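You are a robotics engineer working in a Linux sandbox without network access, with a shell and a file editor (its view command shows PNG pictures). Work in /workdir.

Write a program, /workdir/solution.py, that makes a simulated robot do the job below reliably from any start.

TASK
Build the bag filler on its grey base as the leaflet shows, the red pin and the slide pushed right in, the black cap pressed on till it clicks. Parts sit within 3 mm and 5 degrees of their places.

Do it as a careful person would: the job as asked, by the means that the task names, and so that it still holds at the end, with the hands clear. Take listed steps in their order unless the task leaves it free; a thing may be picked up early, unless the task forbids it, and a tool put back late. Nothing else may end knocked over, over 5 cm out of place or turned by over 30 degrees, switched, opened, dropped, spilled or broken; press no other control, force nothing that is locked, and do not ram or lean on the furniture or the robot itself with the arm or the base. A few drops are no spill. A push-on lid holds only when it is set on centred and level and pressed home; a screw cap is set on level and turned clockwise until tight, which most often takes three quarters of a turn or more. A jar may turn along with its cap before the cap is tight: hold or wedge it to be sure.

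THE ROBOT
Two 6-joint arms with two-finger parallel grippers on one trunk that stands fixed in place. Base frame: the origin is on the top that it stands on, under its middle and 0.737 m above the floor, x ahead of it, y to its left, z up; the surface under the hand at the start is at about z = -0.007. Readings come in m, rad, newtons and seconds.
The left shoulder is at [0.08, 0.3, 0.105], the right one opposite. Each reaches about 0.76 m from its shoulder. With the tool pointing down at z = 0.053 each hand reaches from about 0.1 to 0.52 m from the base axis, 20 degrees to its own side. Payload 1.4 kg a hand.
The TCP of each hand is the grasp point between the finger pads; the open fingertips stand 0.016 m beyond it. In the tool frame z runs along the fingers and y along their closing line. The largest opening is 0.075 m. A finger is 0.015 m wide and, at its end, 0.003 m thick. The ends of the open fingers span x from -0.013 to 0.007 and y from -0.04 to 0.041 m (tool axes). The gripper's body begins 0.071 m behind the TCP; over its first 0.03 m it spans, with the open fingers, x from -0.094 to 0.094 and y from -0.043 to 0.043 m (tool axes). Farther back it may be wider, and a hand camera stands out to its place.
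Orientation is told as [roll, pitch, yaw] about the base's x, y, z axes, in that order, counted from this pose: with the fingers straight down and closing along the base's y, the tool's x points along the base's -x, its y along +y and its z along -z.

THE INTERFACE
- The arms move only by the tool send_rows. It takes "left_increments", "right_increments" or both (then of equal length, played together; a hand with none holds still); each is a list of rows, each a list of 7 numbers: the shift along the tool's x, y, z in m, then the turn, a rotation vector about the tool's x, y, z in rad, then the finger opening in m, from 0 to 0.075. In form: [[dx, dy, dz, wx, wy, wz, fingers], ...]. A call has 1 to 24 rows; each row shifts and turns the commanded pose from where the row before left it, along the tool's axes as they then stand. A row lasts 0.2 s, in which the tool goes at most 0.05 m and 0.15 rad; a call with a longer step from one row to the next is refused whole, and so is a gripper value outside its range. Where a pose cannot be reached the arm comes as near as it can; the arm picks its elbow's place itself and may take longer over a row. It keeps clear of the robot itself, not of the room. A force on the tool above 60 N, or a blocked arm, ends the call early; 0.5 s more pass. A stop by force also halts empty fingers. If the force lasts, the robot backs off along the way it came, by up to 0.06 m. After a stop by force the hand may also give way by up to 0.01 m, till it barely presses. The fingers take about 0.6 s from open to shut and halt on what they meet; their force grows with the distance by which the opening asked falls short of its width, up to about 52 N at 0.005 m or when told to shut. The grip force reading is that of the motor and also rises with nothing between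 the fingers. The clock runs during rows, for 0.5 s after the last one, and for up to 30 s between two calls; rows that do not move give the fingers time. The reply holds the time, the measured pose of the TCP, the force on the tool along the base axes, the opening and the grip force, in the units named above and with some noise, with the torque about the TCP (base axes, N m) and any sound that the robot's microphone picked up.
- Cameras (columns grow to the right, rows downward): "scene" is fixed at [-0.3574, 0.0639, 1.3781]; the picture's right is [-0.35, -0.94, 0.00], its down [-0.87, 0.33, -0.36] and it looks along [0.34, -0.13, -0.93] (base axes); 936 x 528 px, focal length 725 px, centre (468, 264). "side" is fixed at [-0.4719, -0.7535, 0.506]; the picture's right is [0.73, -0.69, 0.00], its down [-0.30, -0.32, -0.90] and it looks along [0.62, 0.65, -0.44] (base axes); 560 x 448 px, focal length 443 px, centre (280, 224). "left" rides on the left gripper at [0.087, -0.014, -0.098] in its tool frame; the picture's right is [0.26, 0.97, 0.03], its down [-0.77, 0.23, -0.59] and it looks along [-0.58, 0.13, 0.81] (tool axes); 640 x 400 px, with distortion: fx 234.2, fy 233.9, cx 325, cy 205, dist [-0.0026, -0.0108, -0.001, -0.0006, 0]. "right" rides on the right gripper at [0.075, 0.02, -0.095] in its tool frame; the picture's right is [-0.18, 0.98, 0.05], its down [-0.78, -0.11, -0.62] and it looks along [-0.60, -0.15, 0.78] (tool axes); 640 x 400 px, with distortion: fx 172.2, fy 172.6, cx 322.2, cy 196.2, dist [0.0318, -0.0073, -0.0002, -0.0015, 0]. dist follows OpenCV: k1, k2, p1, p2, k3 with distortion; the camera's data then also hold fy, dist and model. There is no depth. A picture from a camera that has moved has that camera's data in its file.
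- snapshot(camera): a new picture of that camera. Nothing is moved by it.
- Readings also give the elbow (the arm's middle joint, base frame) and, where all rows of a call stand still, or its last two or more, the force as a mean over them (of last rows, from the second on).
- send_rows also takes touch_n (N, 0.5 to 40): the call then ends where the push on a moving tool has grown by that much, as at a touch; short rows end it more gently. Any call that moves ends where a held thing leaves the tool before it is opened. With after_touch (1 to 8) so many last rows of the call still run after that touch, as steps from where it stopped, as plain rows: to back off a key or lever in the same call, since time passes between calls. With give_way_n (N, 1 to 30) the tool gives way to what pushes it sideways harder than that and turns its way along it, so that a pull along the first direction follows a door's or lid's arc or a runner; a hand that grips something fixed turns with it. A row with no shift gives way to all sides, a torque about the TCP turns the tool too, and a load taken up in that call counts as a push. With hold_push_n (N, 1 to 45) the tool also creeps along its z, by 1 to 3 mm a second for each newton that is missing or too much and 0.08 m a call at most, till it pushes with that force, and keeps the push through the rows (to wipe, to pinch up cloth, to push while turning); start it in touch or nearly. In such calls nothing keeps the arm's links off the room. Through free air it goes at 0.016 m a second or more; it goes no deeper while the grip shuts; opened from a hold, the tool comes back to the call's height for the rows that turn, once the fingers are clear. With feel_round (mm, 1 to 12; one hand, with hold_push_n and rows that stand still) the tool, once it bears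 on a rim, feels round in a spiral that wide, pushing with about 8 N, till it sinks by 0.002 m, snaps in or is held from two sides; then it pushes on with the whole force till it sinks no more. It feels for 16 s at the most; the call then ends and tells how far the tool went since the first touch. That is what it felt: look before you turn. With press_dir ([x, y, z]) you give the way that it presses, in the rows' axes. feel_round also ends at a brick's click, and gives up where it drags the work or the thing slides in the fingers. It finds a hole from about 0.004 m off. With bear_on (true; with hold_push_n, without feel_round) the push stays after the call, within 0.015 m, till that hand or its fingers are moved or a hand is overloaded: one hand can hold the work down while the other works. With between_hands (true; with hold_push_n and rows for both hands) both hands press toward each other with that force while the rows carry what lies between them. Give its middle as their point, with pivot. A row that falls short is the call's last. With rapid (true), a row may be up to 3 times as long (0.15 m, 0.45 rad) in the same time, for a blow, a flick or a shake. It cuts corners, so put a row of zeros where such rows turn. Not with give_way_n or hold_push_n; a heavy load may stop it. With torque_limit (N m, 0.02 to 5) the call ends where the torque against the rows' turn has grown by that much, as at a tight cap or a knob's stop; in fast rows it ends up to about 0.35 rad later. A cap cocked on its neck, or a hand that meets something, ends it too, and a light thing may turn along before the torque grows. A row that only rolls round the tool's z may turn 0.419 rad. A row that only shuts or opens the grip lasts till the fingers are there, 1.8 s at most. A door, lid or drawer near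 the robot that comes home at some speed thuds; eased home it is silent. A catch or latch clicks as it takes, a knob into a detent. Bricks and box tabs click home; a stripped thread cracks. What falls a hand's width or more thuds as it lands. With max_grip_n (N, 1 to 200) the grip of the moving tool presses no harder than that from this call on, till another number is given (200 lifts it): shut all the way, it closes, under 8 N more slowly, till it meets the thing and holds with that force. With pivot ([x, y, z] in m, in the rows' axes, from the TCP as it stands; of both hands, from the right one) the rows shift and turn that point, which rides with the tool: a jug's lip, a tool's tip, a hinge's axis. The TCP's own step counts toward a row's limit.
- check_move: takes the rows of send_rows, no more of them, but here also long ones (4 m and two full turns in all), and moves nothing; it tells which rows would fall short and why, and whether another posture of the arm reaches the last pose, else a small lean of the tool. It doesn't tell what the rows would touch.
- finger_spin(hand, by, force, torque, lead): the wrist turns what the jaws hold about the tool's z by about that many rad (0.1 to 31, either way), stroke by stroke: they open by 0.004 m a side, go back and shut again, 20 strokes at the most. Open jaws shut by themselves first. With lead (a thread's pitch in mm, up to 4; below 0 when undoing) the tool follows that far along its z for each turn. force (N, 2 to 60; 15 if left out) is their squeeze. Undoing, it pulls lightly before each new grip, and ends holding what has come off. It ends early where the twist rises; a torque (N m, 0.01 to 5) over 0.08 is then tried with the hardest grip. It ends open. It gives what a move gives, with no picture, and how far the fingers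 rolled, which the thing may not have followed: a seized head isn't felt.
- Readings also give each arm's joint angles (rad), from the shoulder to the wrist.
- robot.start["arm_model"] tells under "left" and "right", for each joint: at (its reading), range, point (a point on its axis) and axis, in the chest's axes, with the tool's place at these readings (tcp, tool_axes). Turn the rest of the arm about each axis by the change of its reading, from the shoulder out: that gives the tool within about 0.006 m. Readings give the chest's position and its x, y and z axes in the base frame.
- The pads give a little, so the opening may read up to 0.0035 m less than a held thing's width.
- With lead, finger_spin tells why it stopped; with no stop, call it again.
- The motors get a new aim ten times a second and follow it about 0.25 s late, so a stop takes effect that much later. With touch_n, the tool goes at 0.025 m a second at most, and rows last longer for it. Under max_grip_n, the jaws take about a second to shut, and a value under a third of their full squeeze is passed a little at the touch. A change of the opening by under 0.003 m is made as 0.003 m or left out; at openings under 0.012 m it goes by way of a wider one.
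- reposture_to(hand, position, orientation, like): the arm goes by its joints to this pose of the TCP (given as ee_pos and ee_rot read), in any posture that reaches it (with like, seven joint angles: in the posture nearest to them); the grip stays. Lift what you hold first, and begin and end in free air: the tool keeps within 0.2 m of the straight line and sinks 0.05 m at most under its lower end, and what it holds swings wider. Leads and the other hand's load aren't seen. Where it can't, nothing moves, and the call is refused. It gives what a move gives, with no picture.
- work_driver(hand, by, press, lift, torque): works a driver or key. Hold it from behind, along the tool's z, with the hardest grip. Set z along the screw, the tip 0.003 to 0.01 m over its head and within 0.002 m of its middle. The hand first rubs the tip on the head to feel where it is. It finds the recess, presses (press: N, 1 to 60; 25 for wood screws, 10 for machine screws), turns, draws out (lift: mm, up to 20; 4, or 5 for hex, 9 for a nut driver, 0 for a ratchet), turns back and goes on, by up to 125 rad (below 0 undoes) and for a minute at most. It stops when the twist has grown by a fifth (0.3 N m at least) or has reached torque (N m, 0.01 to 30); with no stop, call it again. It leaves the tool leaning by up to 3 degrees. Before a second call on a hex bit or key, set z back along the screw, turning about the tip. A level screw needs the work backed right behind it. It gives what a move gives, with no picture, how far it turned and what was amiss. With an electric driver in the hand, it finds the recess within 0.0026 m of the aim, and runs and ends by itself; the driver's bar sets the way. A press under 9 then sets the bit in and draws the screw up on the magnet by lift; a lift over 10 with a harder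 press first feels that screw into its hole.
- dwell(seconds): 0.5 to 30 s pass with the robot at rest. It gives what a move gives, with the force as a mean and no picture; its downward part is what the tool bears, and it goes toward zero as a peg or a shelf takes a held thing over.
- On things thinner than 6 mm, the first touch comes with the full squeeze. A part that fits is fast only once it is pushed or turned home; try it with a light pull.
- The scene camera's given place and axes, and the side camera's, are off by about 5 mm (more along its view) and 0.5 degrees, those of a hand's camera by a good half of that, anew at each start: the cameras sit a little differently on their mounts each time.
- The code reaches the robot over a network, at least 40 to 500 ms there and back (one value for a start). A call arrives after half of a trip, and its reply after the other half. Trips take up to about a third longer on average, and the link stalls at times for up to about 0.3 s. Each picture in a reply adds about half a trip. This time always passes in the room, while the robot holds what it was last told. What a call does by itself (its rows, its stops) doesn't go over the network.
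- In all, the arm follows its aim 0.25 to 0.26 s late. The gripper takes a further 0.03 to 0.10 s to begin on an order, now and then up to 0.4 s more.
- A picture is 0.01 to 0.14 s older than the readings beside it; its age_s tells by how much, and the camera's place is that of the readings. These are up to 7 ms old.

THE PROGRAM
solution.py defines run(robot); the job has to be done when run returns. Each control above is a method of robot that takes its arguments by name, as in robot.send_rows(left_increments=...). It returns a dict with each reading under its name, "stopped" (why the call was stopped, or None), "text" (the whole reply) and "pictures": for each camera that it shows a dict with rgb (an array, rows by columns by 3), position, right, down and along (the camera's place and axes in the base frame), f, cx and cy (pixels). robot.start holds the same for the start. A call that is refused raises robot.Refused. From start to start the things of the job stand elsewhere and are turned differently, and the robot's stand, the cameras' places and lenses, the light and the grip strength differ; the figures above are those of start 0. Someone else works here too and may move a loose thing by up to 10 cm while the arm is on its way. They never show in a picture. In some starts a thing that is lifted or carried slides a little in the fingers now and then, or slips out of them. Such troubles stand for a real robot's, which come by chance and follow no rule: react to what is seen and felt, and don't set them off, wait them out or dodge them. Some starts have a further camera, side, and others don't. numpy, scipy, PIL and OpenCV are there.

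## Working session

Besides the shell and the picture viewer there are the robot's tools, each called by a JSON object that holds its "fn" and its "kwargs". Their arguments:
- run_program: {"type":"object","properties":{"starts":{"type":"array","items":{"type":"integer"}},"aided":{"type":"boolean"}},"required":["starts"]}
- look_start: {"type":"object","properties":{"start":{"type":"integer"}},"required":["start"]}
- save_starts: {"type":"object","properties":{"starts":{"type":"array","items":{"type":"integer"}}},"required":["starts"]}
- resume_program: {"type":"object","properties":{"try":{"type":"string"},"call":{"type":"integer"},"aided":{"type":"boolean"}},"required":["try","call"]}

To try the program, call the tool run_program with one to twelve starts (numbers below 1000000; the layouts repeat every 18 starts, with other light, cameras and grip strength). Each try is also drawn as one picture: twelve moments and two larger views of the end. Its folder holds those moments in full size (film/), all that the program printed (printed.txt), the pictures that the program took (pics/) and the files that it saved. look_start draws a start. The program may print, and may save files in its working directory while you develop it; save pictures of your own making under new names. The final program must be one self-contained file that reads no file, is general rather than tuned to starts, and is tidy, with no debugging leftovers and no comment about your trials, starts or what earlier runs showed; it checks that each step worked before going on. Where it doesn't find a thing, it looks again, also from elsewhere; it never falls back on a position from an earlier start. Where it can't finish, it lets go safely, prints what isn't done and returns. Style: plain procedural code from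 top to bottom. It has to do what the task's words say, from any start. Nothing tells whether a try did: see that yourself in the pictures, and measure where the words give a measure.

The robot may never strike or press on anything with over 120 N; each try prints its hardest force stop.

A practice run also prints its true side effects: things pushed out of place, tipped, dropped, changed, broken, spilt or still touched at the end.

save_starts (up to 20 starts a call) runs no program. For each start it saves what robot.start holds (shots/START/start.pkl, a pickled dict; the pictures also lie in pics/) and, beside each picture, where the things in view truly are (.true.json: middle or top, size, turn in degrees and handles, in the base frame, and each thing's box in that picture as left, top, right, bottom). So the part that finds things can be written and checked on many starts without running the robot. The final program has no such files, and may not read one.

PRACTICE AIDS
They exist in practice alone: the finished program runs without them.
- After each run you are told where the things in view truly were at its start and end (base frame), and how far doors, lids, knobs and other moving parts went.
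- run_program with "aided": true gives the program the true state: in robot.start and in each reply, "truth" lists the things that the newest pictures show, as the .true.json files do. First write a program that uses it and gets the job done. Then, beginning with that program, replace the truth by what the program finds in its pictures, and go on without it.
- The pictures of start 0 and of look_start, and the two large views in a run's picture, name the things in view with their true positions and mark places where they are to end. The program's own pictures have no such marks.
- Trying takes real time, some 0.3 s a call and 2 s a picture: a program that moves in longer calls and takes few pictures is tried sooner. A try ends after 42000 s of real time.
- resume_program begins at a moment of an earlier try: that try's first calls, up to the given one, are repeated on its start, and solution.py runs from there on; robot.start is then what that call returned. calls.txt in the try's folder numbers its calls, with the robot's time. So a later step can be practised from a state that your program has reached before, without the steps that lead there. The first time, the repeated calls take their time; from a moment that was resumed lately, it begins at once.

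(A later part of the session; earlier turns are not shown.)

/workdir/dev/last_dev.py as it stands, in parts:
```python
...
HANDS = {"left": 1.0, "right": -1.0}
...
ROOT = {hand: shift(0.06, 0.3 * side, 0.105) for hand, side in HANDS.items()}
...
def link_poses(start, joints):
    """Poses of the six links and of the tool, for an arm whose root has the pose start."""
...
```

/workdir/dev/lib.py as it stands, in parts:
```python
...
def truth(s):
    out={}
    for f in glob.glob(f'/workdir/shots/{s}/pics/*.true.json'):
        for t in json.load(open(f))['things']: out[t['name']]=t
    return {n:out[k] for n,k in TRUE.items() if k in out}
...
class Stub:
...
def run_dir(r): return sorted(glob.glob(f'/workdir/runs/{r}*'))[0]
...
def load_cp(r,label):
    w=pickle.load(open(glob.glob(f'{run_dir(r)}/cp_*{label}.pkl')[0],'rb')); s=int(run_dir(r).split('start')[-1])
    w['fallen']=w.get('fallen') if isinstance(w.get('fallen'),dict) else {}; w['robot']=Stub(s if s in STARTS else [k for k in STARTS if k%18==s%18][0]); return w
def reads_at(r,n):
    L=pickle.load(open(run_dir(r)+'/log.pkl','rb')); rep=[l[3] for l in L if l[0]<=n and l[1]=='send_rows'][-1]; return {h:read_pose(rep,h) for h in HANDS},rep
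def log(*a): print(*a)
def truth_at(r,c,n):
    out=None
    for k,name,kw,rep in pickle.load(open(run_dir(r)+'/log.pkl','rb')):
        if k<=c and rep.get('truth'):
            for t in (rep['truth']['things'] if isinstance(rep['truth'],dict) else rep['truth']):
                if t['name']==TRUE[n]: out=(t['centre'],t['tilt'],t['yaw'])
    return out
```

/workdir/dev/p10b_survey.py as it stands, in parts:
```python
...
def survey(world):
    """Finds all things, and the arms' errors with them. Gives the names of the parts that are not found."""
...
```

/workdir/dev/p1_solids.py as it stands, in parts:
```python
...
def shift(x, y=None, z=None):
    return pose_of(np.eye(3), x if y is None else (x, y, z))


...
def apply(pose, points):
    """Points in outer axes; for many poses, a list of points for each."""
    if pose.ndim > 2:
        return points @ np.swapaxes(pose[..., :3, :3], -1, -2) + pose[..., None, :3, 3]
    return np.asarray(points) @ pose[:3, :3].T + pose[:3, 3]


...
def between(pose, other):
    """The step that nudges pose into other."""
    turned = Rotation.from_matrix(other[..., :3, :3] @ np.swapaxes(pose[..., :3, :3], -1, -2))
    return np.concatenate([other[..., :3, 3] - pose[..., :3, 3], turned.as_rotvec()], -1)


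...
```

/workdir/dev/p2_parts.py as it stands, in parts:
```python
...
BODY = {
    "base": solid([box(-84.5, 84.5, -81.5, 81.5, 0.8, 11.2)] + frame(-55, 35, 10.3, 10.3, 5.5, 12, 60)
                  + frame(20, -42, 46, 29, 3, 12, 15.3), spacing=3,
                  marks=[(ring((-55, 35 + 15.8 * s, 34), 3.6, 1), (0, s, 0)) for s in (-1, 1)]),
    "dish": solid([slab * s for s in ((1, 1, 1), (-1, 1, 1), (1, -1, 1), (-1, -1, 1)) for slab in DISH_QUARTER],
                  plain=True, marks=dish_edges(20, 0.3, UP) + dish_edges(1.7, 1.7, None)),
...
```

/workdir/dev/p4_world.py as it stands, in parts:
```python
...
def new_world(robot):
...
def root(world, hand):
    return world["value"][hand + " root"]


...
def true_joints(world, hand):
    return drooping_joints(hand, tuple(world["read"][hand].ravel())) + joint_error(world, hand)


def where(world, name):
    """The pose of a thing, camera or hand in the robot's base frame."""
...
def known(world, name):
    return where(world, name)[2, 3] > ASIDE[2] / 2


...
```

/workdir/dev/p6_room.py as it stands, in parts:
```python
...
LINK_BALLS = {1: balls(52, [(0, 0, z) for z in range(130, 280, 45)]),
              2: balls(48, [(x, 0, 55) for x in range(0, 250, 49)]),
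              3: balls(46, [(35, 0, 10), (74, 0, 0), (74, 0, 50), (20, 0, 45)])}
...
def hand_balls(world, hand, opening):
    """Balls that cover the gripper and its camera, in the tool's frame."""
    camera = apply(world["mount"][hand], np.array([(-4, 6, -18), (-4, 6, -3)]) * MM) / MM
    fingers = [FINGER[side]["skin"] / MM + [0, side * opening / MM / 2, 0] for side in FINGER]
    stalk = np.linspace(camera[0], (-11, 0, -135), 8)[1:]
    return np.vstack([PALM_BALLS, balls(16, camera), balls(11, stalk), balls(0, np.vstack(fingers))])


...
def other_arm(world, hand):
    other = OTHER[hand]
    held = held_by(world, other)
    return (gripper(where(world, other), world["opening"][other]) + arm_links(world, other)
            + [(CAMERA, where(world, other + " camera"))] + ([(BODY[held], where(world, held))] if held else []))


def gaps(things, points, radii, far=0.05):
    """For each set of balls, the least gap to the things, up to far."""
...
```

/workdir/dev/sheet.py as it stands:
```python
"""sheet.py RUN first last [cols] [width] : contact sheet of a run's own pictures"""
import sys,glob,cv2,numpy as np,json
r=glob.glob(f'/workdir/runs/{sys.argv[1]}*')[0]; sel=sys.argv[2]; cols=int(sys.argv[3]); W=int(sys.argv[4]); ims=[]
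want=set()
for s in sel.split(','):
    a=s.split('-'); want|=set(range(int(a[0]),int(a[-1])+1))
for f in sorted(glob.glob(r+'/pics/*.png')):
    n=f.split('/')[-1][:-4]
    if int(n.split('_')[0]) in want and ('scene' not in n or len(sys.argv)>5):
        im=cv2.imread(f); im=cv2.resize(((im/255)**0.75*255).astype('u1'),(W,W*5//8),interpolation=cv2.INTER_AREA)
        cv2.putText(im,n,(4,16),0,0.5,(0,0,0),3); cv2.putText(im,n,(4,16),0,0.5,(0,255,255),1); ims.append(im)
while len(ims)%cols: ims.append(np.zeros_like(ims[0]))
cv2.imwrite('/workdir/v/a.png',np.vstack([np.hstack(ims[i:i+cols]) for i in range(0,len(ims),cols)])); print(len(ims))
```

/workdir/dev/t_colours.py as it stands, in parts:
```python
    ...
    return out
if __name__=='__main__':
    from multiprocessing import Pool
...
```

View /workdir/v/a.png

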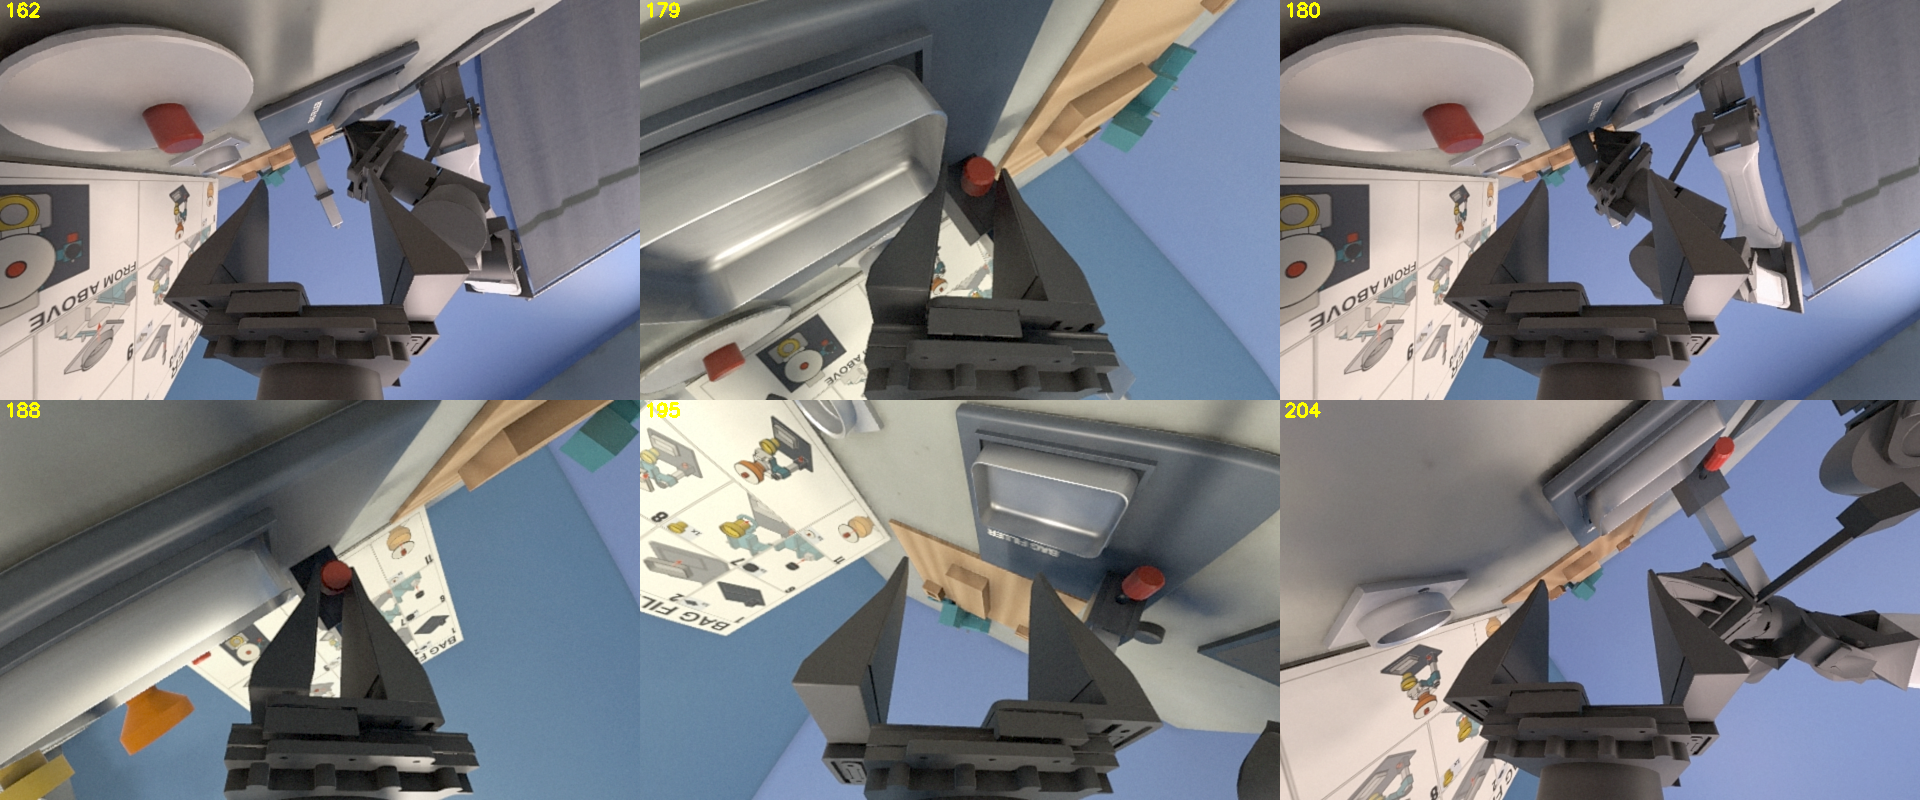

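```bash
cd /workdir/dev; export OMP_NUM_THREADS=1 OPENBLAS_NUM_THREADS=1; grep -c "meet the other arm" ../runs/0[34]*/log.txt | grep -v ":0"; grep -h "meet the other arm" ../runs/04[1-6]*/log.txt | cut -c1-10,75-170 | head -30;  cat > t.py <<'E'
exec(open('lib.py').read())
r='046_start305'
w=load_cp(r,'pin')
for n in (162,166,170,172,176):
    w['read'],rep=reads_at(r,n)
    for back in (0,0.012,0.045) if n==176 else (0,):
        w2={**w,'read':{**w['read'],'left':w['read']['left']@shift(0,0,-back)}}
        j=true_joints(w2,'right')
        links=link_poses(root(w2,'right'),j[None]); sets={**LINK_BALLS,-1:hand_balls(w2,'right',0.075)}
        print(n,back,{i:[int(gaps([t],apply(links[i],b[:,:3]),b[:,3],0.3)[0]*1e3) for t in other_arm(w2,'right')] for i,b in sets.items() if i in (3,-1)})
E
python3 t.py
```

```text
../runs/039_start209/log.txt:1
../runs/039_start213/log.txt:1
../runs/044_start231/log.txt:2
../runs/044_start243/log.txt:9
../runs/046_start305/log.txt:3
[137]     rm can: row 3 (row 3: the arm would meet the other arm; short by 0.01 m and 0.035 rad)
[152]     rm can: row 3 (row 3: the arm would meet the other arm; short by 0.005 m and 0.017 rad)
[412]     rm can: row 8 (row 8: the arm would meet the other arm; short by 0.028 m and 0.017 rad)
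[413]     rm can: row 1 (row 1: the arm would meet the other arm; short by 0.033 m and 0.052 rad)
[414]     rm can: row 1 (row 1: the arm would meet the other arm; short by 0.032 m and 0.052 rad)
[446]     rm can: row 13 (row 13: the arm would meet the other arm; short by 0.007 m and 0.017 rad)
[447]     rm can: row 1 (row 1: the arm would meet the other arm; short by 0.009 m and 0.035 rad)
[448]     rm can: row 1 (row 1: the arm would meet the other arm; short by 0.008 m and 0.035 rad)
[483]     rm can: row 13 (row 13: the arm would meet the other arm; short by 0.007 m and 0.017 rad)
[484]     rm can: row 1 (row 1: the arm would meet the other arm; short by 0.016 m and 0.052 rad)
[485]     rm can: row 1 (row 1: the arm would meet the other arm; short by 0.017 m and 0.052 rad)
[172]     m can: row 1 (row 1: the arm would meet the other arm; short by 0.018 m and 0.07 rad)
[174]     m can: row 1 (row 1: the arm would meet the other arm; short by 0.008 m and 0.017 rad)
[177]     m can: row 1 (row 1: the arm would meet the other arm; short by 0.013 m and 0.017 rad)
162 0 {3: [86, 86, 166, 300, 300, 121, 145, 300], -1: [43, 64, 51, 300, 300, 96, 41, 130]}
166 0 {3: [85, 85, 122, 300, 300, 101, 110, 300], -1: [50, 70, 50, 300, 300, 77, 10, 114]}
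170 0 {3: [87, 87, 115, 300, 300, 96, 103, 250], -1: [47, 69, 50, 300, 300, 72, 3, 111]}
172 0 {3: [88, 88, 114, 300, 300, 96, 103, 250], -1: [46, 70, 51, 300, 300, 72, 3, 111]}
176 0 {3: [85, 88, 112, 300, 300, 95, 102, 245], -1: [46, 71, 50, 300, 300, 72, 3, 108]}
176 0.012 {3: [73, 87, 112, 300, 300, 102, 103, 237], -1: [39, 70, 47, 300, 300, 79, 8, 100]}
176 0.045 {3: [59, 83, 111, 300, 300, 128, 102, 213], -1: [31, 67, 36, 300, 300, 91, 13, 98]}
```

```bash
cd /workdir/dev; ls ../runs/045_start301/pics | grep png | sed 's/.png//; s/_left/l/; s/_right/r/; s/_scene/s/' | tr '\n' ' '; python3 sheet.py 045_start301 240-420 7 270
```

```text
000l 000r 000s 000_side 001s 006l 008r 009s 011l 013r 014s 016l 018r 019s 022l 024r 025s 027l 029r 030s 033l 035l 039l 042l 043s 046l 047s 050l 051s 054l 055s 058l 059s 062l 063s 066l 068l 072r 074r 075s 077r 082l 084l 092s 094l 099l 101l 109s 111l 117l 119l 127s 130l 136r 138r 142r 145r 148r 150l 160r 163l 173r 175l 183r 185l 194r 196l 209r 211r 219r 220s 223r 227l 229l 237s 239l 243l 245l 253s 256l 261r 263r 267r 270r 274r 276l 288r 289l 290r 291s 293l 294s 296l 297s 299l 300s 303r 304s 306l 307s 309r 310s 312l 313s 315l 316s 318l 319s 321l 322s 324l 325s 327l 328s 330l 331s 333l 334s 28
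```

View /workdir/v/a.png

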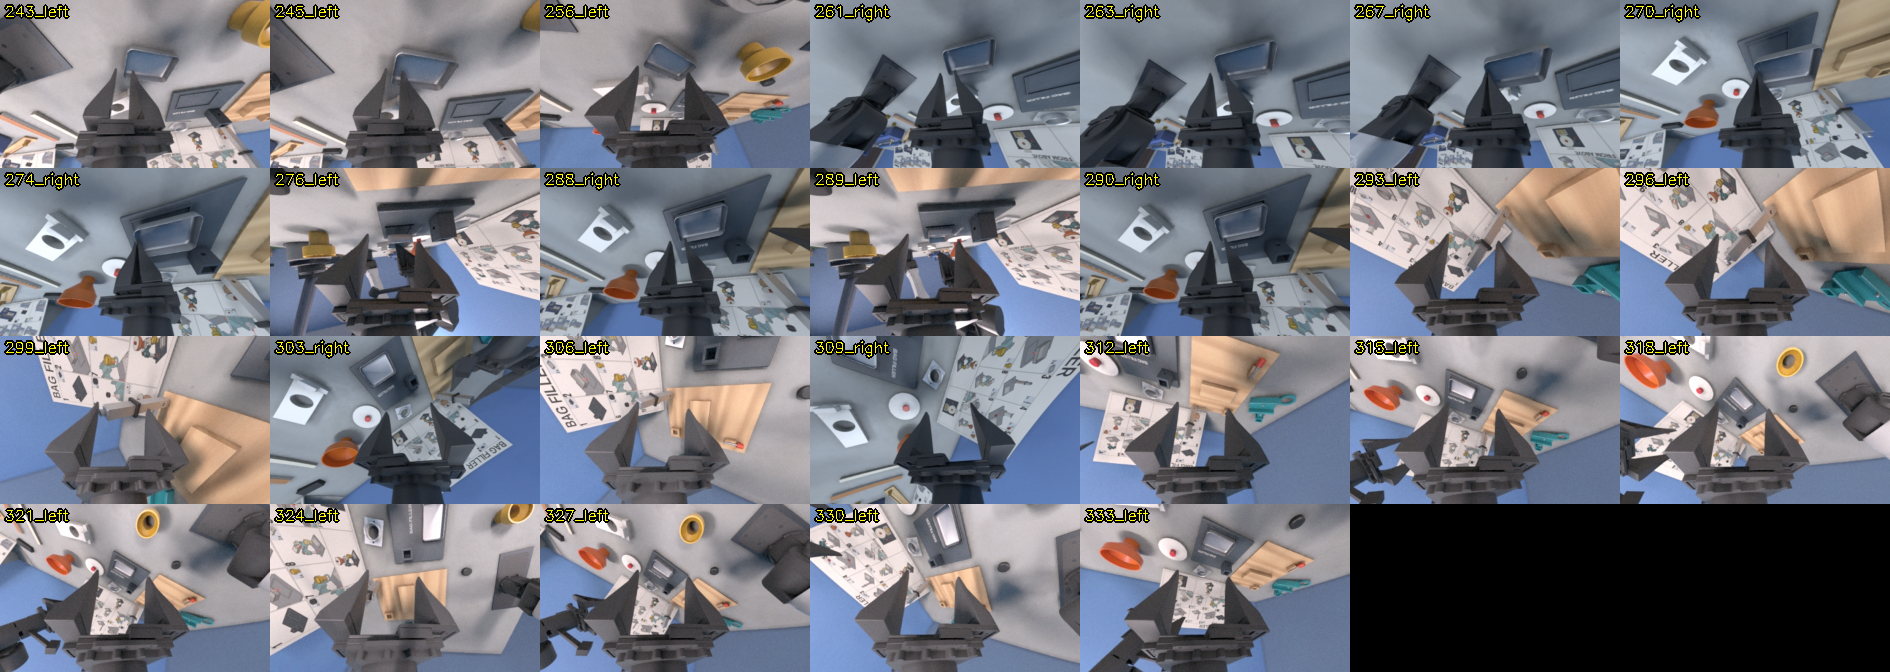

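```bash
cd /workdir/dev; python3 sheet.py 045_start301 31-175 7 270
```

```text
35
```

View /workdir/v/a.png

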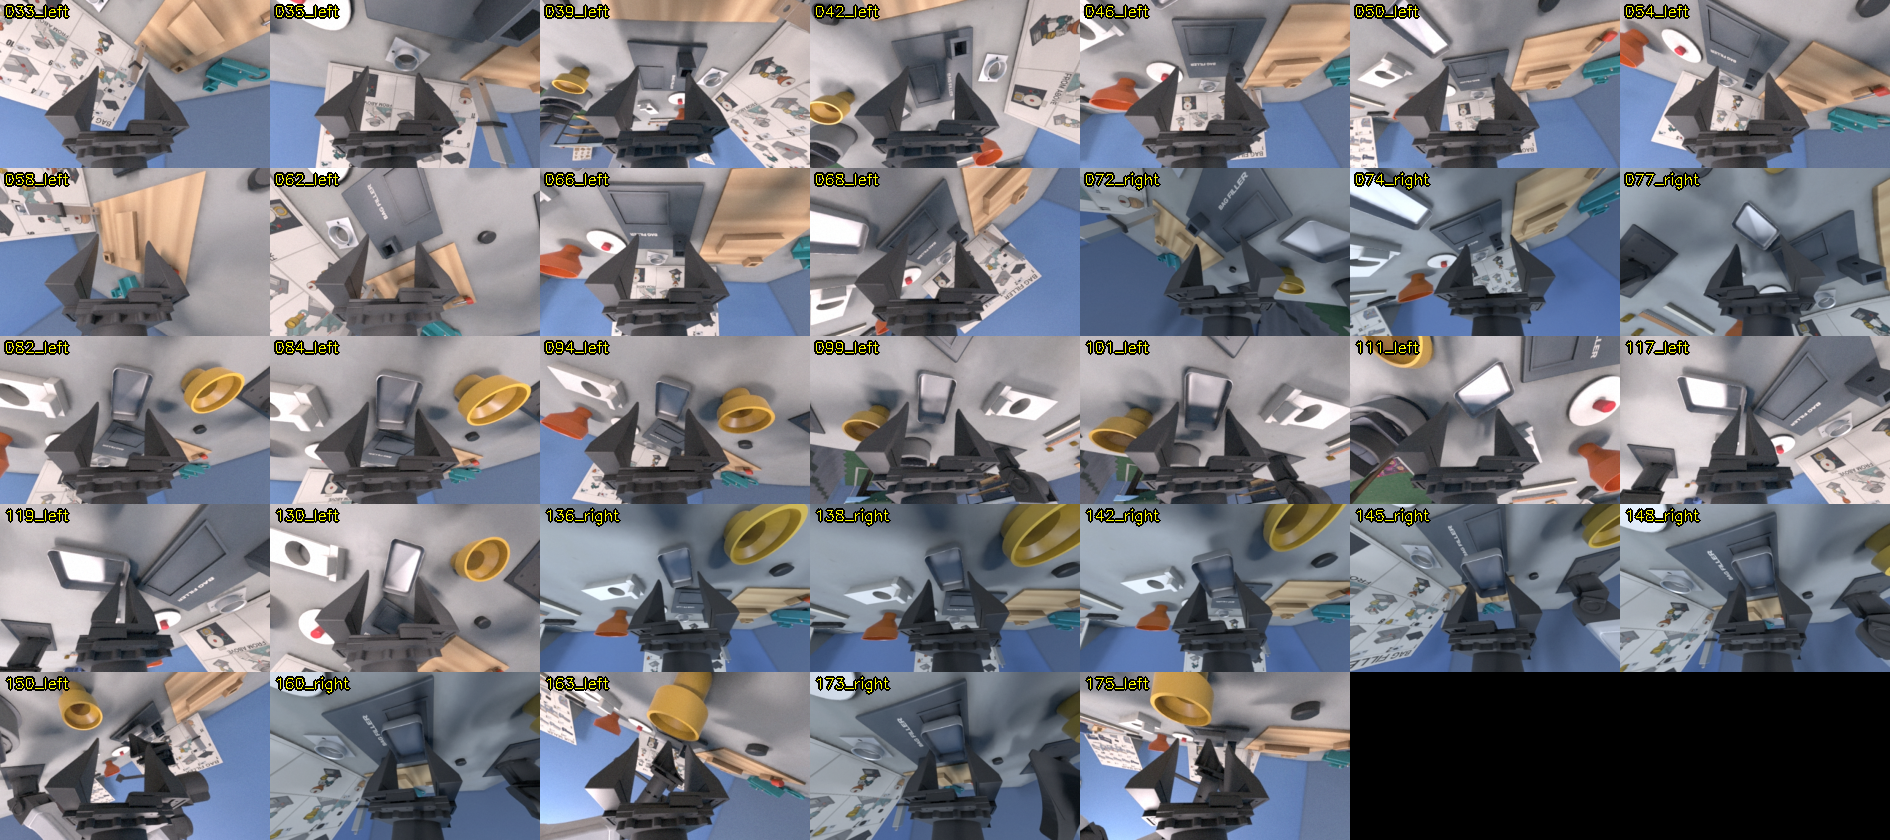

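```bash
cd /workdir/dev; cat ../runs/045_start301/pics/033_left.json | tr -d ' \n'; echo; awk -F'[][]' '$2<=50' ../runs/046_start301/log.txt | grep -v viewpoints | cut -c1-150
```

```text
{"position":[0.3464,0.136,0.2807],"right":[-0.4178,0.85,-0.3206],"down":[0.341,0.4739,0.8119],"along":[0.8421,0.2299,-0.4879],"f":207.7,"cx":309.2,"cy":204.8,"fy":207.5,"dist":[0.0438,-0.0134,0.0001,0.0008,0],"model":"radial","age_s":0.034}
[18]  find hopper 1.16 4s [403.3 -243.1 -6.6]
[18]  find spout 1.41 4s [123.0 85.1 -6.7]
[18]  find head 0.94 14s [520.9 503.2 -13.1]
[18]  find lid 1.25 4s [386.1 -104.2 -6.5]
[18]  see l5 head+++ 73 moved [-1.4 -5.7 0.7 -0.3 -0.4 -0.1] err [13.1 -6.6 -1.8] yaw -0.6 tilt 12.6/15
[18]  see r7 head+++ 73 moved [-2.5 4.6 -2.2 0.3 0.4 0.2] err [10.8 -2.4 -3.7] yaw -0.4 tilt 13.0/15
[18]  see l10 head+++ 71 moved [-4.7 0.8 -4.1 0.3 1.0 0.2] err [6.8 -2.0 -6.9] yaw -0.2 tilt 13.6/15
[18]  see r12 head+++ 0 NOT SEEN [0.0 0.0 0.0 0.0 0.0 0.0] err [6.8 -2.0 -6.9] yaw -0.2 tilt 13.6/15
[18]  see l15 head+++ 80 moved [4.1 -1.7 -1.5 -0.1 -0.8 -0.1] err [10.4 -3.4 -9.1] yaw -0.3 tilt 13.3/15
[18]  see r17 head+++ 0 NOT SEEN [0.0 0.0 0.0 0.0 0.0 0.0] err [10.4 -3.4 -9.1] yaw -0.3 tilt 13.3/15
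[18]  find board 1.76 25s [412.0 283.6 -7.5]
[18]  find leaflet 2.42 7s [639.1 19.5 -7.1]
[28]  see l20 head+++++ 73 moved [-1.5 1.9 1.4 0.1 0.0 0.2] err [6.8 -3.0 -9.2] yaw 0.1 tilt 13.3/15
[28]  see r22 head+++++ 76 moved [-2.8 1.3 0.5 -0.0 0.0 0.0] err [4.0 -1.7 -8.7] yaw 0.1 tilt 13.3/15
[28]  see l25 head+++++ 72 moved [0.2 0.1 0.5 0.2 0.1 0.1] err [4.2 -1.9 -8.1] yaw 0.3 tilt 13.6/15
[28]  see r27 head+++++ 73 moved [-1.6 -0.2 -0.3 0.0 0.2 0.1] err [2.8 -2.2 -8.3] yaw 0.4 tilt 13.7/15
[28]  find base 1.16 36s [336.7 60.3 -5.9]
[28]  find slide 1.32 40s [229.8 -157.4 -5.6]
[28]  find cover 1.04 27s [472.5 19.4 -5.6]
[28]  find dish 1.40 17s [175.1 -3.2 -5.6]
[28]  find column 1.04 11s [522.9 187.2 2.4]
[28]  find cap 0.87 13s [197.5 219.6 -5.7]
[28]  find pin 0.90 2s [290.2 369.0 18.6]
[30]  see l30 board 61 61 moved [-0.2 0.4 -0.1 -0.0 0.0 0.1] err [0.7 -3.2 -3.0] yaw -0.1 tilt 0.2/0
[30]  see l30 column 66 67 moved [0.3 -0.2 0.1 -0.1 0.1 -0.3] err [2.3 -1.6 -2.7] yaw 1.0 tilt 0.7/0
[33]  see l33 base 64 64 64 moved [-0.1 -0.1 0.1 -0.0 0.1 0.0] err [1.1 -2.0 -2.3] yaw -0.2 tilt 0.2/0
[35]  see l35 base 64 64 65 moved [-0.2 0.0 0.2 -0.0 -0.0 -0.0] err [0.9 -1.9 -2.1] yaw -0.2 tilt 0.2/0
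[38]  see r38 base 68 68 68 moved [-0.3 0.8 0.3 -0.1 0.1 0.0] err [0.6 -1.1 -1.9] yaw -0.2 tilt 0.3/0
[40]  see r40 base 64 63 63 moved [-0.2 0.1 0.1 0.0 0.0 0.0] err [0.4 -1.0 -1.8] yaw -0.2 tilt 0.3/0
[40] survey [] [array([-0.1, 0.4, 0.0, 3.2, 2.3, 2.1]), array([-0.4, -0.6, -0.5, -0.5, 1.7, 0.5])] -5.271817823583836
[40] == checkpoint dish 291s
[43]  see r43 dish 70 72 moved [-0.1 -0.4 -0.1 -0.0 -0.0 -0.1] err [-0.9 -2.5 -2.5] yaw -0.4 tilt 0.1/0
[43] dish left cost 0.6 spots 0 [-0.0 -0.0 23.0] [0.0 0.0 -1.0] [0.0 -1.0 0.0]
[47]  see l47 dish 75 80 moved [2.1 2.4 0.1 -0.0 -1.3 0.3] err [0.9 -0.1 -2.3] yaw -0.1 tilt 1.4/0
[49]  see l49 dish 81 82 moved [-0.8 0.4 0.1 -0.0 -0.4 -0.1] err [0.0 0.3 -2.2] yaw -0.1 tilt 1.8/0
```

{"fn": "save_starts", "kwargs": {"starts": [301]}}

```text
shots/301: start.pkl, pics/000_scene.true.json, pics/000_right.true.json, pics/000_left.true.json, pics/000_side.true.json
```

```bash
cd /workdir/dev; export OMP_NUM_THREADS=1 OPENBLAS_NUM_THREADS=1; cat > replay.py <<'E'
"""replay.py RUN : replays the survey of a run from its saved pictures (needs shots/START)"""
exec(open('/workdir/dev/lib.py').read())
np.set_printoptions(linewidth=220, formatter={'float': lambda x: f'{x:.1f}'})
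class Replay:
    def __init__(s,r):
        s.dir=run_dir(r); s.n=int(s.dir.split('start')[-1]); s.start=Stub(s.n).start
        s.files=[f for f in sorted(glob.glob(s.dir+'/pics/*.png'))]
        for f in s.files:
            if '/000_' in f: s.start['pictures'][f[:-4].split('_')[-1]]=s.load(f)
        s.files=[f for f in s.files if '/000_' not in f]
    def load(s,f): return {**json.load(open(f[:-3]+'json')),'rgb':cv2.imread(f)[...,::-1].copy()}
    def next_hand(s): return next(f for f in s.files if 'scene' not in f)[:-4].split('_')[-1]
    def snapshot(s,camera):
        f=next(f for f in s.files if camera in f.split('/')[-1]); s.last=f.split('/')[-1][:5]
        if camera!='scene' or f==s.files[0]: s.files=s.files[s.files.index(f)+1:]
        return {'pictures':{camera:s.load(f)}}
travel=rise=park=lambda *a,**k:True
def look_at(world,*a,**k): return see(world,world['robot'].next_hand())
_see,_rec,_find,_fit,_ff=see,recognise,find,fit,fit_fingers
S={'mute':0,'m':[]}
def see(world,c): v=_see(world,c); v['id']=world['robot'].last; return v
def fit(*a): m,f=_fit(*a); S['m'].append(m); return m,f
def err(w,n):
    t=truth(w['robot'].n).get(n); return (apply(where(w,n),BODY[n]['middle'])-t['centre'])*1e3 if t and known(w,n) else ''
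def arms(w): return ' '.join(str(np.degrees(w['value'][h+' error'])) for h in HANDS)+f" table {w['value']['table'][2,3]*1e3:.1f}"
def fit_fingers(w,v,h): S['m']=[]; _ff(w,v,h); print('fingers',h,S['m'],between(w['mount'][h],w['value'][h+' camera'])*U)
def recognise(w,views,names,others=()):
    S['m']=[]; ok=_rec(w,views,names,others)
    if not S['mute']: print(' see',[v['id'] for v in views],names[0]+'+'*(len(names)-1),np.array(S['m'])*100,ok,err(w,names[0]),arms(w),flush=True)
    return ok
def find(w,n,*a,**k):
    S['mute']=1; q=_find(w,n,*a,**k); S['mute']=0; print('find',n,f'{q:.2f}',err(w,n),arms(w),flush=True); return q
if __name__=='__main__' and len(sys.argv)>1:
    w=new_world(Replay(sys.argv[1])); print(survey(w))
    for h in HANDS: print(h,between(w['mount'][h],w['value'][h+' camera'])*U, between(ROOT[h],w['value'][h+' root'])*U)
E
sleep 20; time python3 replay.py 045_start301
```

```text
fingers left [np.float64(0.792024704760912)] [-0.3 2.4 -3.5 0.1 0.0 -0.0]
fingers right [np.float64(0.7954789180785997)] [2.2 -0.2 0.1 -0.5 0.1 0.3]
find hopper 1.18 [16.2 -7.2 -3.7] [0.0 -0.0 -0.0 0.0 0.0 0.0] [0.0 -0.0 -0.0 0.0 0.0 0.0] table -6.7
find spout 1.41 [12.3 -1.9 -3.7] [0.0 -0.0 -0.0 0.0 0.0 0.0] [0.0 -0.0 -0.0 0.0 0.0 0.0] table -6.7
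find head 0.80 [16.4 3.0 -1.8] [0.0 -0.0 -0.0 0.0 0.0 0.0] [0.0 -0.0 -0.0 0.0 0.0 0.0] table -6.9
find lid 1.24 [14.7 -4.2 -3.8] [0.0 -0.0 -0.0 0.0 0.0 0.0] [0.0 -0.0 -0.0 0.0 0.0 0.0] table -6.8
 see ['006_l'] head+++ [65.7] True [15.1 -16.8 -5.2] [-0.0 -0.0 -0.0 0.3 -1.5 2.3] [0.0 -0.0 -0.0 0.0 0.0 0.0] table -7.9
 see ['008_r'] head+++ [73.6] True [13.4 -7.2 -5.8] [-0.1 -0.0 -0.0 0.6 -0.5 2.1] [0.0 -0.0 -0.1 -1.0 -0.2 1.7] table -10.9
 see ['011_l'] head+++ [32.8] False [13.4 -7.2 -5.8] [-0.1 -0.0 -0.0 0.6 -0.5 2.1] [0.0 -0.0 -0.1 -1.0 -0.2 1.7] table -10.9
 see ['013_r'] head+++ [0.0] False [13.4 -7.2 -5.8] [-0.1 -0.0 -0.0 0.6 -0.5 2.1] [0.0 -0.0 -0.1 -1.0 -0.2 1.7] table -10.9
 see ['016_l'] head+++ [48.4] True [8.1 -4.6 -7.5] [0.1 1.0 0.2 2.3 0.5 1.6] [-0.0 -0.1 -0.0 -0.4 0.0 1.7] table -15.9
 see ['018_r'] head+++ [0.0] False [8.1 -4.6 -7.5] [0.1 1.0 0.2 2.3 0.5 1.6] [-0.0 -0.1 -0.0 -0.4 0.0 1.7] table -15.9
find board 1.23 [8.6 -5.3 -12.8] [-0.1 1.3 0.3 2.5 0.9 1.6] [-0.0 -0.1 0.0 -0.4 0.1 1.6] table -15.8
find leaflet 2.06  [-0.2 1.5 0.3 2.6 1.1 1.5] [-0.0 -0.1 0.0 -0.5 0.1 1.5] table -16.0
 see ['022_l'] head+++++ [63.4] True [7.1 -4.6 -5.2] [-0.1 1.6 0.4 2.6 1.1 1.9] [-0.0 -0.1 0.0 -0.5 0.0 1.6] table -15.9
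 see ['024_r'] head+++++ [71.9] True [6.1 -2.7 -3.5] [-0.1 1.7 0.3 2.6 1.1 1.8] [-0.2 -0.4 0.0 -0.5 1.3 1.3] table -14.1
 see ['027_l'] head+++++ [66.9] True [7.2 -2.5 -3.0] [-0.1 1.7 0.3 2.7 1.4 2.0] [-0.2 -0.4 0.0 -0.5 1.3 1.3] table -13.7
 see ['029_r'] head+++++ [70.9] True [6.5 -2.3 -2.7] [-0.1 1.7 0.3 2.8 1.4 2.0] [-0.4 -0.8 -0.0 -0.3 1.5 1.0] table -13.9
find base 0.89 [5.7 -4.0 -10.4] [0.0 1.6 0.3 2.8 1.4 2.1] [-0.4 -0.8 -0.0 -0.3 1.5 1.0] table -13.8
find slide 0.98 [3.7 -5.8 -10.3] [-0.0 1.6 0.3 2.8 1.5 2.0] [-0.4 -0.7 -0.0 -0.4 1.5 1.0] table -13.4
find cover 0.87 [7.3 -6.4 -10.2] [-0.1 1.6 0.3 2.8 1.6 2.0] [-0.4 -0.7 -0.0 -0.4 1.5 1.0] table -13.2
find dish 1.28 [-0.6 -5.9 -10.5] [0.0 1.6 0.3 2.8 1.4 2.2] [-0.4 -0.7 -0.0 -0.4 1.5 1.1] table -13.4
find column 0.81 [9.8 -6.4 -10.0] [0.0 1.7 0.3 2.8 1.4 2.3] [-0.4 -0.7 -0.0 -0.4 1.5 1.1] table -13.3
find cap 0.98 [6.9 -2.8 -10.3] [0.0 1.7 0.3 2.8 1.4 2.3] [-0.4 -0.7 -0.0 -0.5 1.5 1.1] table -13.2
find pin 0.90 [10.0 -3.2 -10.5] [0.0 1.7 0.3 2.8 1.4 2.3] [-0.4 -0.7 -0.0 -0.5 1.5 1.1] table -13.2
 see ['033_l'] board [38.2 50.5] True [0.2 -1.1 -9.7] [0.0 1.8 0.1 2.8 1.4 2.2] [-0.4 -0.7 -0.0 -0.5 1.5 1.0] table -12.7
 see ['033_l'] column [54.3 60.0] True [4.1 -0.8 -8.9] [0.0 1.8 0.1 2.8 1.4 2.1] [-0.4 -0.7 -0.0 -0.5 1.5 1.0] table -12.6
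 see ['035_l'] base [43.2 44.3 42.8] False [5.7 -4.7 -9.2] [0.0 1.8 0.1 2.8 1.4 2.1] [-0.4 -0.7 -0.0 -0.5 1.5 1.0] table -12.6
 see ['039_l'] base [25.9 40.4] False [5.7 -4.7 -9.2] [0.0 1.8 0.1 2.8 1.4 2.1] [-0.4 -0.7 -0.0 -0.5 1.5 1.0] table -12.6
find base 0.00  [0.0 1.8 0.1 2.8 1.4 2.1] [-0.4 -0.7 -0.0 -0.5 1.5 1.0] table -12.6
find base 0.00  [0.0 1.8 0.1 2.8 1.4 2.1] [-0.4 -0.7 -0.0 -0.5 1.5 1.0] table -12.6
find base 0.00  [0.0 1.8 0.1 2.8 1.4 2.1] [-0.4 -0.7 -0.0 -0.5 1.5 1.0] table -12.6
find base 0.00  [0.0 1.8 0.1 2.8 1.4 2.1] [-0.4 -0.7 -0.0 -0.5 1.5 1.0] table -12.6
find base 0.00  [0.0 1.8 0.1 2.8 1.4 2.1] [-0.4 -0.7 -0.0 -0.5 1.5 1.0] table -12.6
find base 0.68 [5.7 -4.7 -9.2] [0.0 1.9 -0.0 2.9 1.5 2.2] [-0.4 -0.7 -0.0 -0.5 1.5 1.0] table -12.6
 see ['062_l'] base [28.2 35.1] False [5.7 -4.7 -9.2] [0.0 1.9 -0.0 2.9 1.5 2.2] [-0.4 -0.7 -0.0 -0.5 1.5 1.0] table -12.6
find base 0.69 [5.6 -4.8 -9.2] [0.0 1.9 -0.0 2.9 1.5 2.2] [-0.4 -0.7 -0.1 -0.5 1.5 1.0] table -12.6
 see ['066_l'] base [40.2 43.3] False [5.6 -4.8 -9.2] [0.0 1.9 -0.0 2.9 1.5 2.2] [-0.4 -0.7 -0.1 -0.5 1.5 1.0] table -12.6
find base 0.70 [5.4 -4.7 -9.2] [0.1 1.9 -0.1 2.9 1.5 2.2] [-0.4 -0.7 -0.1 -0.5 1.5 1.0] table -12.6
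 see ['068_l'] base [45.2 48.9] True [7.7 5.2 -8.3] [0.1 1.9 -0.2 3.0 1.4 2.2] [-0.4 -0.7 -0.1 -0.5 1.5 1.0] table -12.5
 see ['072_r'] base [48.6 65.5 64.6] True [-0.1 -6.0 -7.3] [0.1 1.9 -0.2 3.0 1.4 2.2] [-0.4 -0.6 -0.2 -0.5 1.6 1.0] table -12.4
 see ['074_r'] base [0.0 0.0 0.0] False [-0.1 -6.0 -7.3] [0.1 1.9 -0.2 3.0 1.4 2.2] [-0.4 -0.6 -0.2 -0.5 1.6 1.0] table -12.4
 see ['077_r'] base [62.3 62.8] True [2.1 -8.1 -6.8] [0.1 1.8 -0.2 3.0 1.4 2.2] [-0.5 -0.6 -0.2 -0.5 1.6 0.8] table -12.3
 see ['082_l'] base [39.6 57.3 55.2] True [8.0 4.9 -5.9] [0.1 1.8 -0.3 3.0 1.3 2.4] [-0.5 -0.6 -0.3 -0.5 1.6 0.8] table -12.1
[]
left [-0.5 2.6 -3.7 0.1 0.2 0.1] [9.2 -0.9 6.1 -0.7 -1.3 -0.0]
right [2.2 -0.4 0.1 -0.5 0.1 0.2] [-1.7 -6.7 -8.0 -0.3 -0.7 0.0]
real	1m52.061s
user	1m50.478s
sys	0m0.687s
```

```bash
cd /workdir/dev; export OMP_NUM_THREADS=1 OPENBLAS_NUM_THREADS=1; cat > t.py <<'E'
exec(open('lib.py').read())
import re
for d in sorted(glob.glob('/workdir/runs/039_*')+glob.glob('/workdir/runs/04[1346]_*')):
    r=d.split('/')[-1]; L=open(d+'/log.txt').read().split('\n'); k=[i for i,l in enumerate(L) if 'survey' in l][0]
    ms=[re.search(r'see (\w)\d+ (\w+\+*) ([\d ]+)',l) for l in L[:k] if ' see ' in l]
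    a=' '.join(m[1]+m[3].split()[0] for m in ms if '+' in m[2] and m[3].split()[0]!='0'); b=' '.join(m[3].split()[0] for m in ms if m[2]=='base')
    w=load_cp(r,'dish'); e=load_cp(r,'end'); z=truth_at(r,60,'base')[0][2]-0.03
    print(r[:3],r[9:],int(r[9:])%18,a,'| base',b,f"| table {(w['value']['table'][2,3]-z)*1e3:.1f} {(e['value']['table'][2,3]-z)*1e3:.1f}", len(glob.glob(d+'/pics/*.png')))
E
python3 t.py; ls ../runs | grep -E "^0(3[6-9]|4)" | tr '\n' ' '; df -h /workdir | tail -1
```

```text
039 207 9 l84 r84 l84 l82 l79 r84 l84 r82 | base 74 76 74 71 | table -1.4 -1.3 168
039 209 11 l63 r76 l56 r68 l78 l70 r74 l70 r75 | base 72 72 68 68 | table -2.3 -1.6 97
039 210 12 l85 r87 l85 r78 l84 l75 r84 l75 r83 | base 75 77 75 73 | table -1.6 -0.8 174
039 211 13 l64 r73 l76 l78 l68 r75 l64 r69 | base 58 62 71 64 | table -2.1 -0.7 162
039 212 14 l74 r83 l77 r83 l75 l75 r84 l66 r85 | base 66 63 73 75 | table -1.4 -0.3 220
039 213 15 l79 r85 l80 r76 l80 l72 r81 l72 r81 | base 72 69 77 72 | table -0.1 0.2 127
039 214 16 l56 r74 l70 r74 l67 l67 r71 r74 | base 60 58 64 62 | table -2.2 -1.1 178
039 215 17 l84 r80 l85 l81 l74 r75 l79 r77 | base 76 75 71 66 | table -1.5 -1.1 207
039 216 0 l83 r80 l83 r70 l72 r68 l80 r72 l80 r75 | base 73 71 62 65 | table -0.6 -0.1 173
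041 209 11 l75 r76 l80 r70 l77 l77 r74 l77 r76 | base 78 72 68 69 | table -1.5 -0.3 175
041 213 15 l78 r85 l80 r78 l80 l72 r82 l72 r81 | base 73 69 78 73 | table 0.0 0.2 178
041 215 17 l84 r80 l85 l82 l73 r75 l80 r77 | base 76 75 70 66 | table -1.8 -0.8 179
041 217 1 l83 r77 l84 l78 l83 r77 l74 r72 | base 76 70 68 63 | table -1.0 -0.2 152
041 218 2 l73 r67 l79 r81 l75 l64 r52 r59 | base 67 62 61 73 | table -1.4 -1.3 152
041 219 3 l72 r79 l84 r81 l80 l80 r78 l79 r82 | base 76 68 70 69 | table -2.3 -1.3 182
041 220 4 l82 r77 l82 l76 l76 r77 l74 r75 | base 66 70 61 68 | table -3.8 -1.3 172
041 221 5 l80 r83 l83 r80 l81 r80 l78 r79 l80 r79 | base 69 69 65 70 | table -2.8 -1.1 228
041 223 7 l81 r81 l81 l78 l73 r76 l73 r75 | base 65 69 67 69 | table -3.0 -1.9 155
043 224 8 l81 r85 l85 r85 l84 r82 r83 | base 74 23 75 76 | table -0.5 0.0 146
043 225 9 l79 r83 l82 l76 l79 r82 l77 r81 | base 68 69 75 75 | table -1.5 -1.0 172
043 226 10 l79 r83 l81 l77 l76 r85 l75 r80 | base 70 72 74 75 | table -2.3 -1.4 167
043 227 11 l59 r80 l67 r81 l70 l59 r78 l59 r77 | base 75 60 65 72 | table -1.2 -0.3 186
043 228 12 l75 r83 l76 r78 l73 l70 r83 l65 r81 | base 66 64 77 72 | table -1.3 -0.2 174
043 229 13 l64 r74 l81 r83 l82 l73 r79 l73 r74 | base 68 66 69 69 | table -2.2 -0.7 165
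043 230 14 l78 r83 l84 r84 l84 l73 r81 l77 r83 | base 65 74 75 71 | table -1.1 -0.0 157
043 231 15 l81 r87 l81 r76 l81 l76 r82 l76 r81 | base 76 71 76 79 | table -0.2 -0.0 82
043 232 16 l77 r81 l82 r76 l76 l76 r80 l76 r79 | base 67 69 74 78 | table -2.0 -0.8 183
044 231 15 l81 r86 l82 r77 l80 l76 r83 l76 r82 | base 76 74 78 79 | table -0.1 0.1 177
044 233 17 l84 r83 l83 l81 l73 r76 l80 r79 | base 73 74 76 70 | table -1.6 -0.8 180
044 234 0 l83 r84 l82 r75 l72 r82 l80 r72 l80 r76 | base 71 75 70 69 | table -1.0 -0.7 176
044 235 1 l72 r71 l74 l70 l74 r74 l68 r73 | base 64 63 62 64 | table -1.1 -0.0 154
044 236 2 l80 r81 l86 r81 l80 l78 r77 l68 r83 | base 75 69 74 72 | table -2.0 -1.1 157
044 237 3 l76 r83 l78 r78 l75 l71 r81 r80 | base 65 63 72 72 | table -2.0 -1.1 169
044 243 9 l83 r80 l83 l78 l80 r76 l78 r74 | base 67 74 69 24 | table -1.8 -0.9 210
044 245 11 l68 r73 l71 r73 l73 l70 r71 l70 r68 | base 7 8 61 61 | table -0.5 -0.1 190
044 249 15 l72 r85 l80 r78 l78 l69 r78 l70 r79 | base 73 74 74 71 | table -0.5 -0.0 183
046 301 13 l73 r73 l71 l80 l73 r76 l72 r73 | base 64 64 68 64 | table -2.3 -0.6 159
046 305 17 l80 r83 l80 l78 l63 r76 l76 r79 | base 64 75 66 70 | table -1.9 -1.6 120
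046 309 3 l80 r80 l82 r81 l75 l76 r75 r77 | base 71 70 77 73 | table -1.8 -1.0 158
046 310 4 l77 r71 l77 l73 l72 r72 l75 r70 | base 62 63 54 62 | table -3.4 -0.9 175
046 311 5 l77 r79 l81 r78 l78 r73 l79 r75 l80 r71 | base 66 69 64 59 | table -2.5 -1.7 180
046 313 7 l82 r78 l84 l81 l76 r73 l74 r72 | base 66 71 67 64 | table -2.4 -1.6 155
046 314 8 l71 r85 l76 r84 l74 r84 r69 | base 63 65 72 74 | table -0.2 0.3 171
046 315 9 l84 r84 l85 l82 l81 r81 l78 r82 | base 73 73 75 76 | table -0.8 -0.4 214
046 316 10 l69 r84 l81 l80 l76 r84 l74 r81 | base 60 65 74 74 | table -2.1 -1.5 186
036_start45 036_start48 036_start49 036_start50 036_start51 036_start52 036_start53 036_start54 036_start60 037_start200 037_start201 037_start202 037_start203 037_start205 037_start206 037_start207 037_start208 039_start207 039_start209 039_start210 039_start211 039_start212 039_start213 039_start214 039_start215 039_start216 040_start213 041_start209 041_start213 041_start215 041_start217 041_start218 041_start219 041_start220 041_start221 041_start223 043_start224 043_start225 043_start226 043_start227 043_start228 043_start229 043_start230 043_start231 043_start232 044_start231 044_start233 044_start234 044_start235 044_start236 044_start237 044_start243 044_start245 044_start249 045_start300 045_start301 045_start302 045_start303 045_start304 045_start305 045_start306 045_start307 045_start308 046_start301 046_start305 046_start309 046_start310 046_start311 046_start313 046_start314 046_start315 046_start316 /dev/vda        252G   25G   57G  31% /
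```

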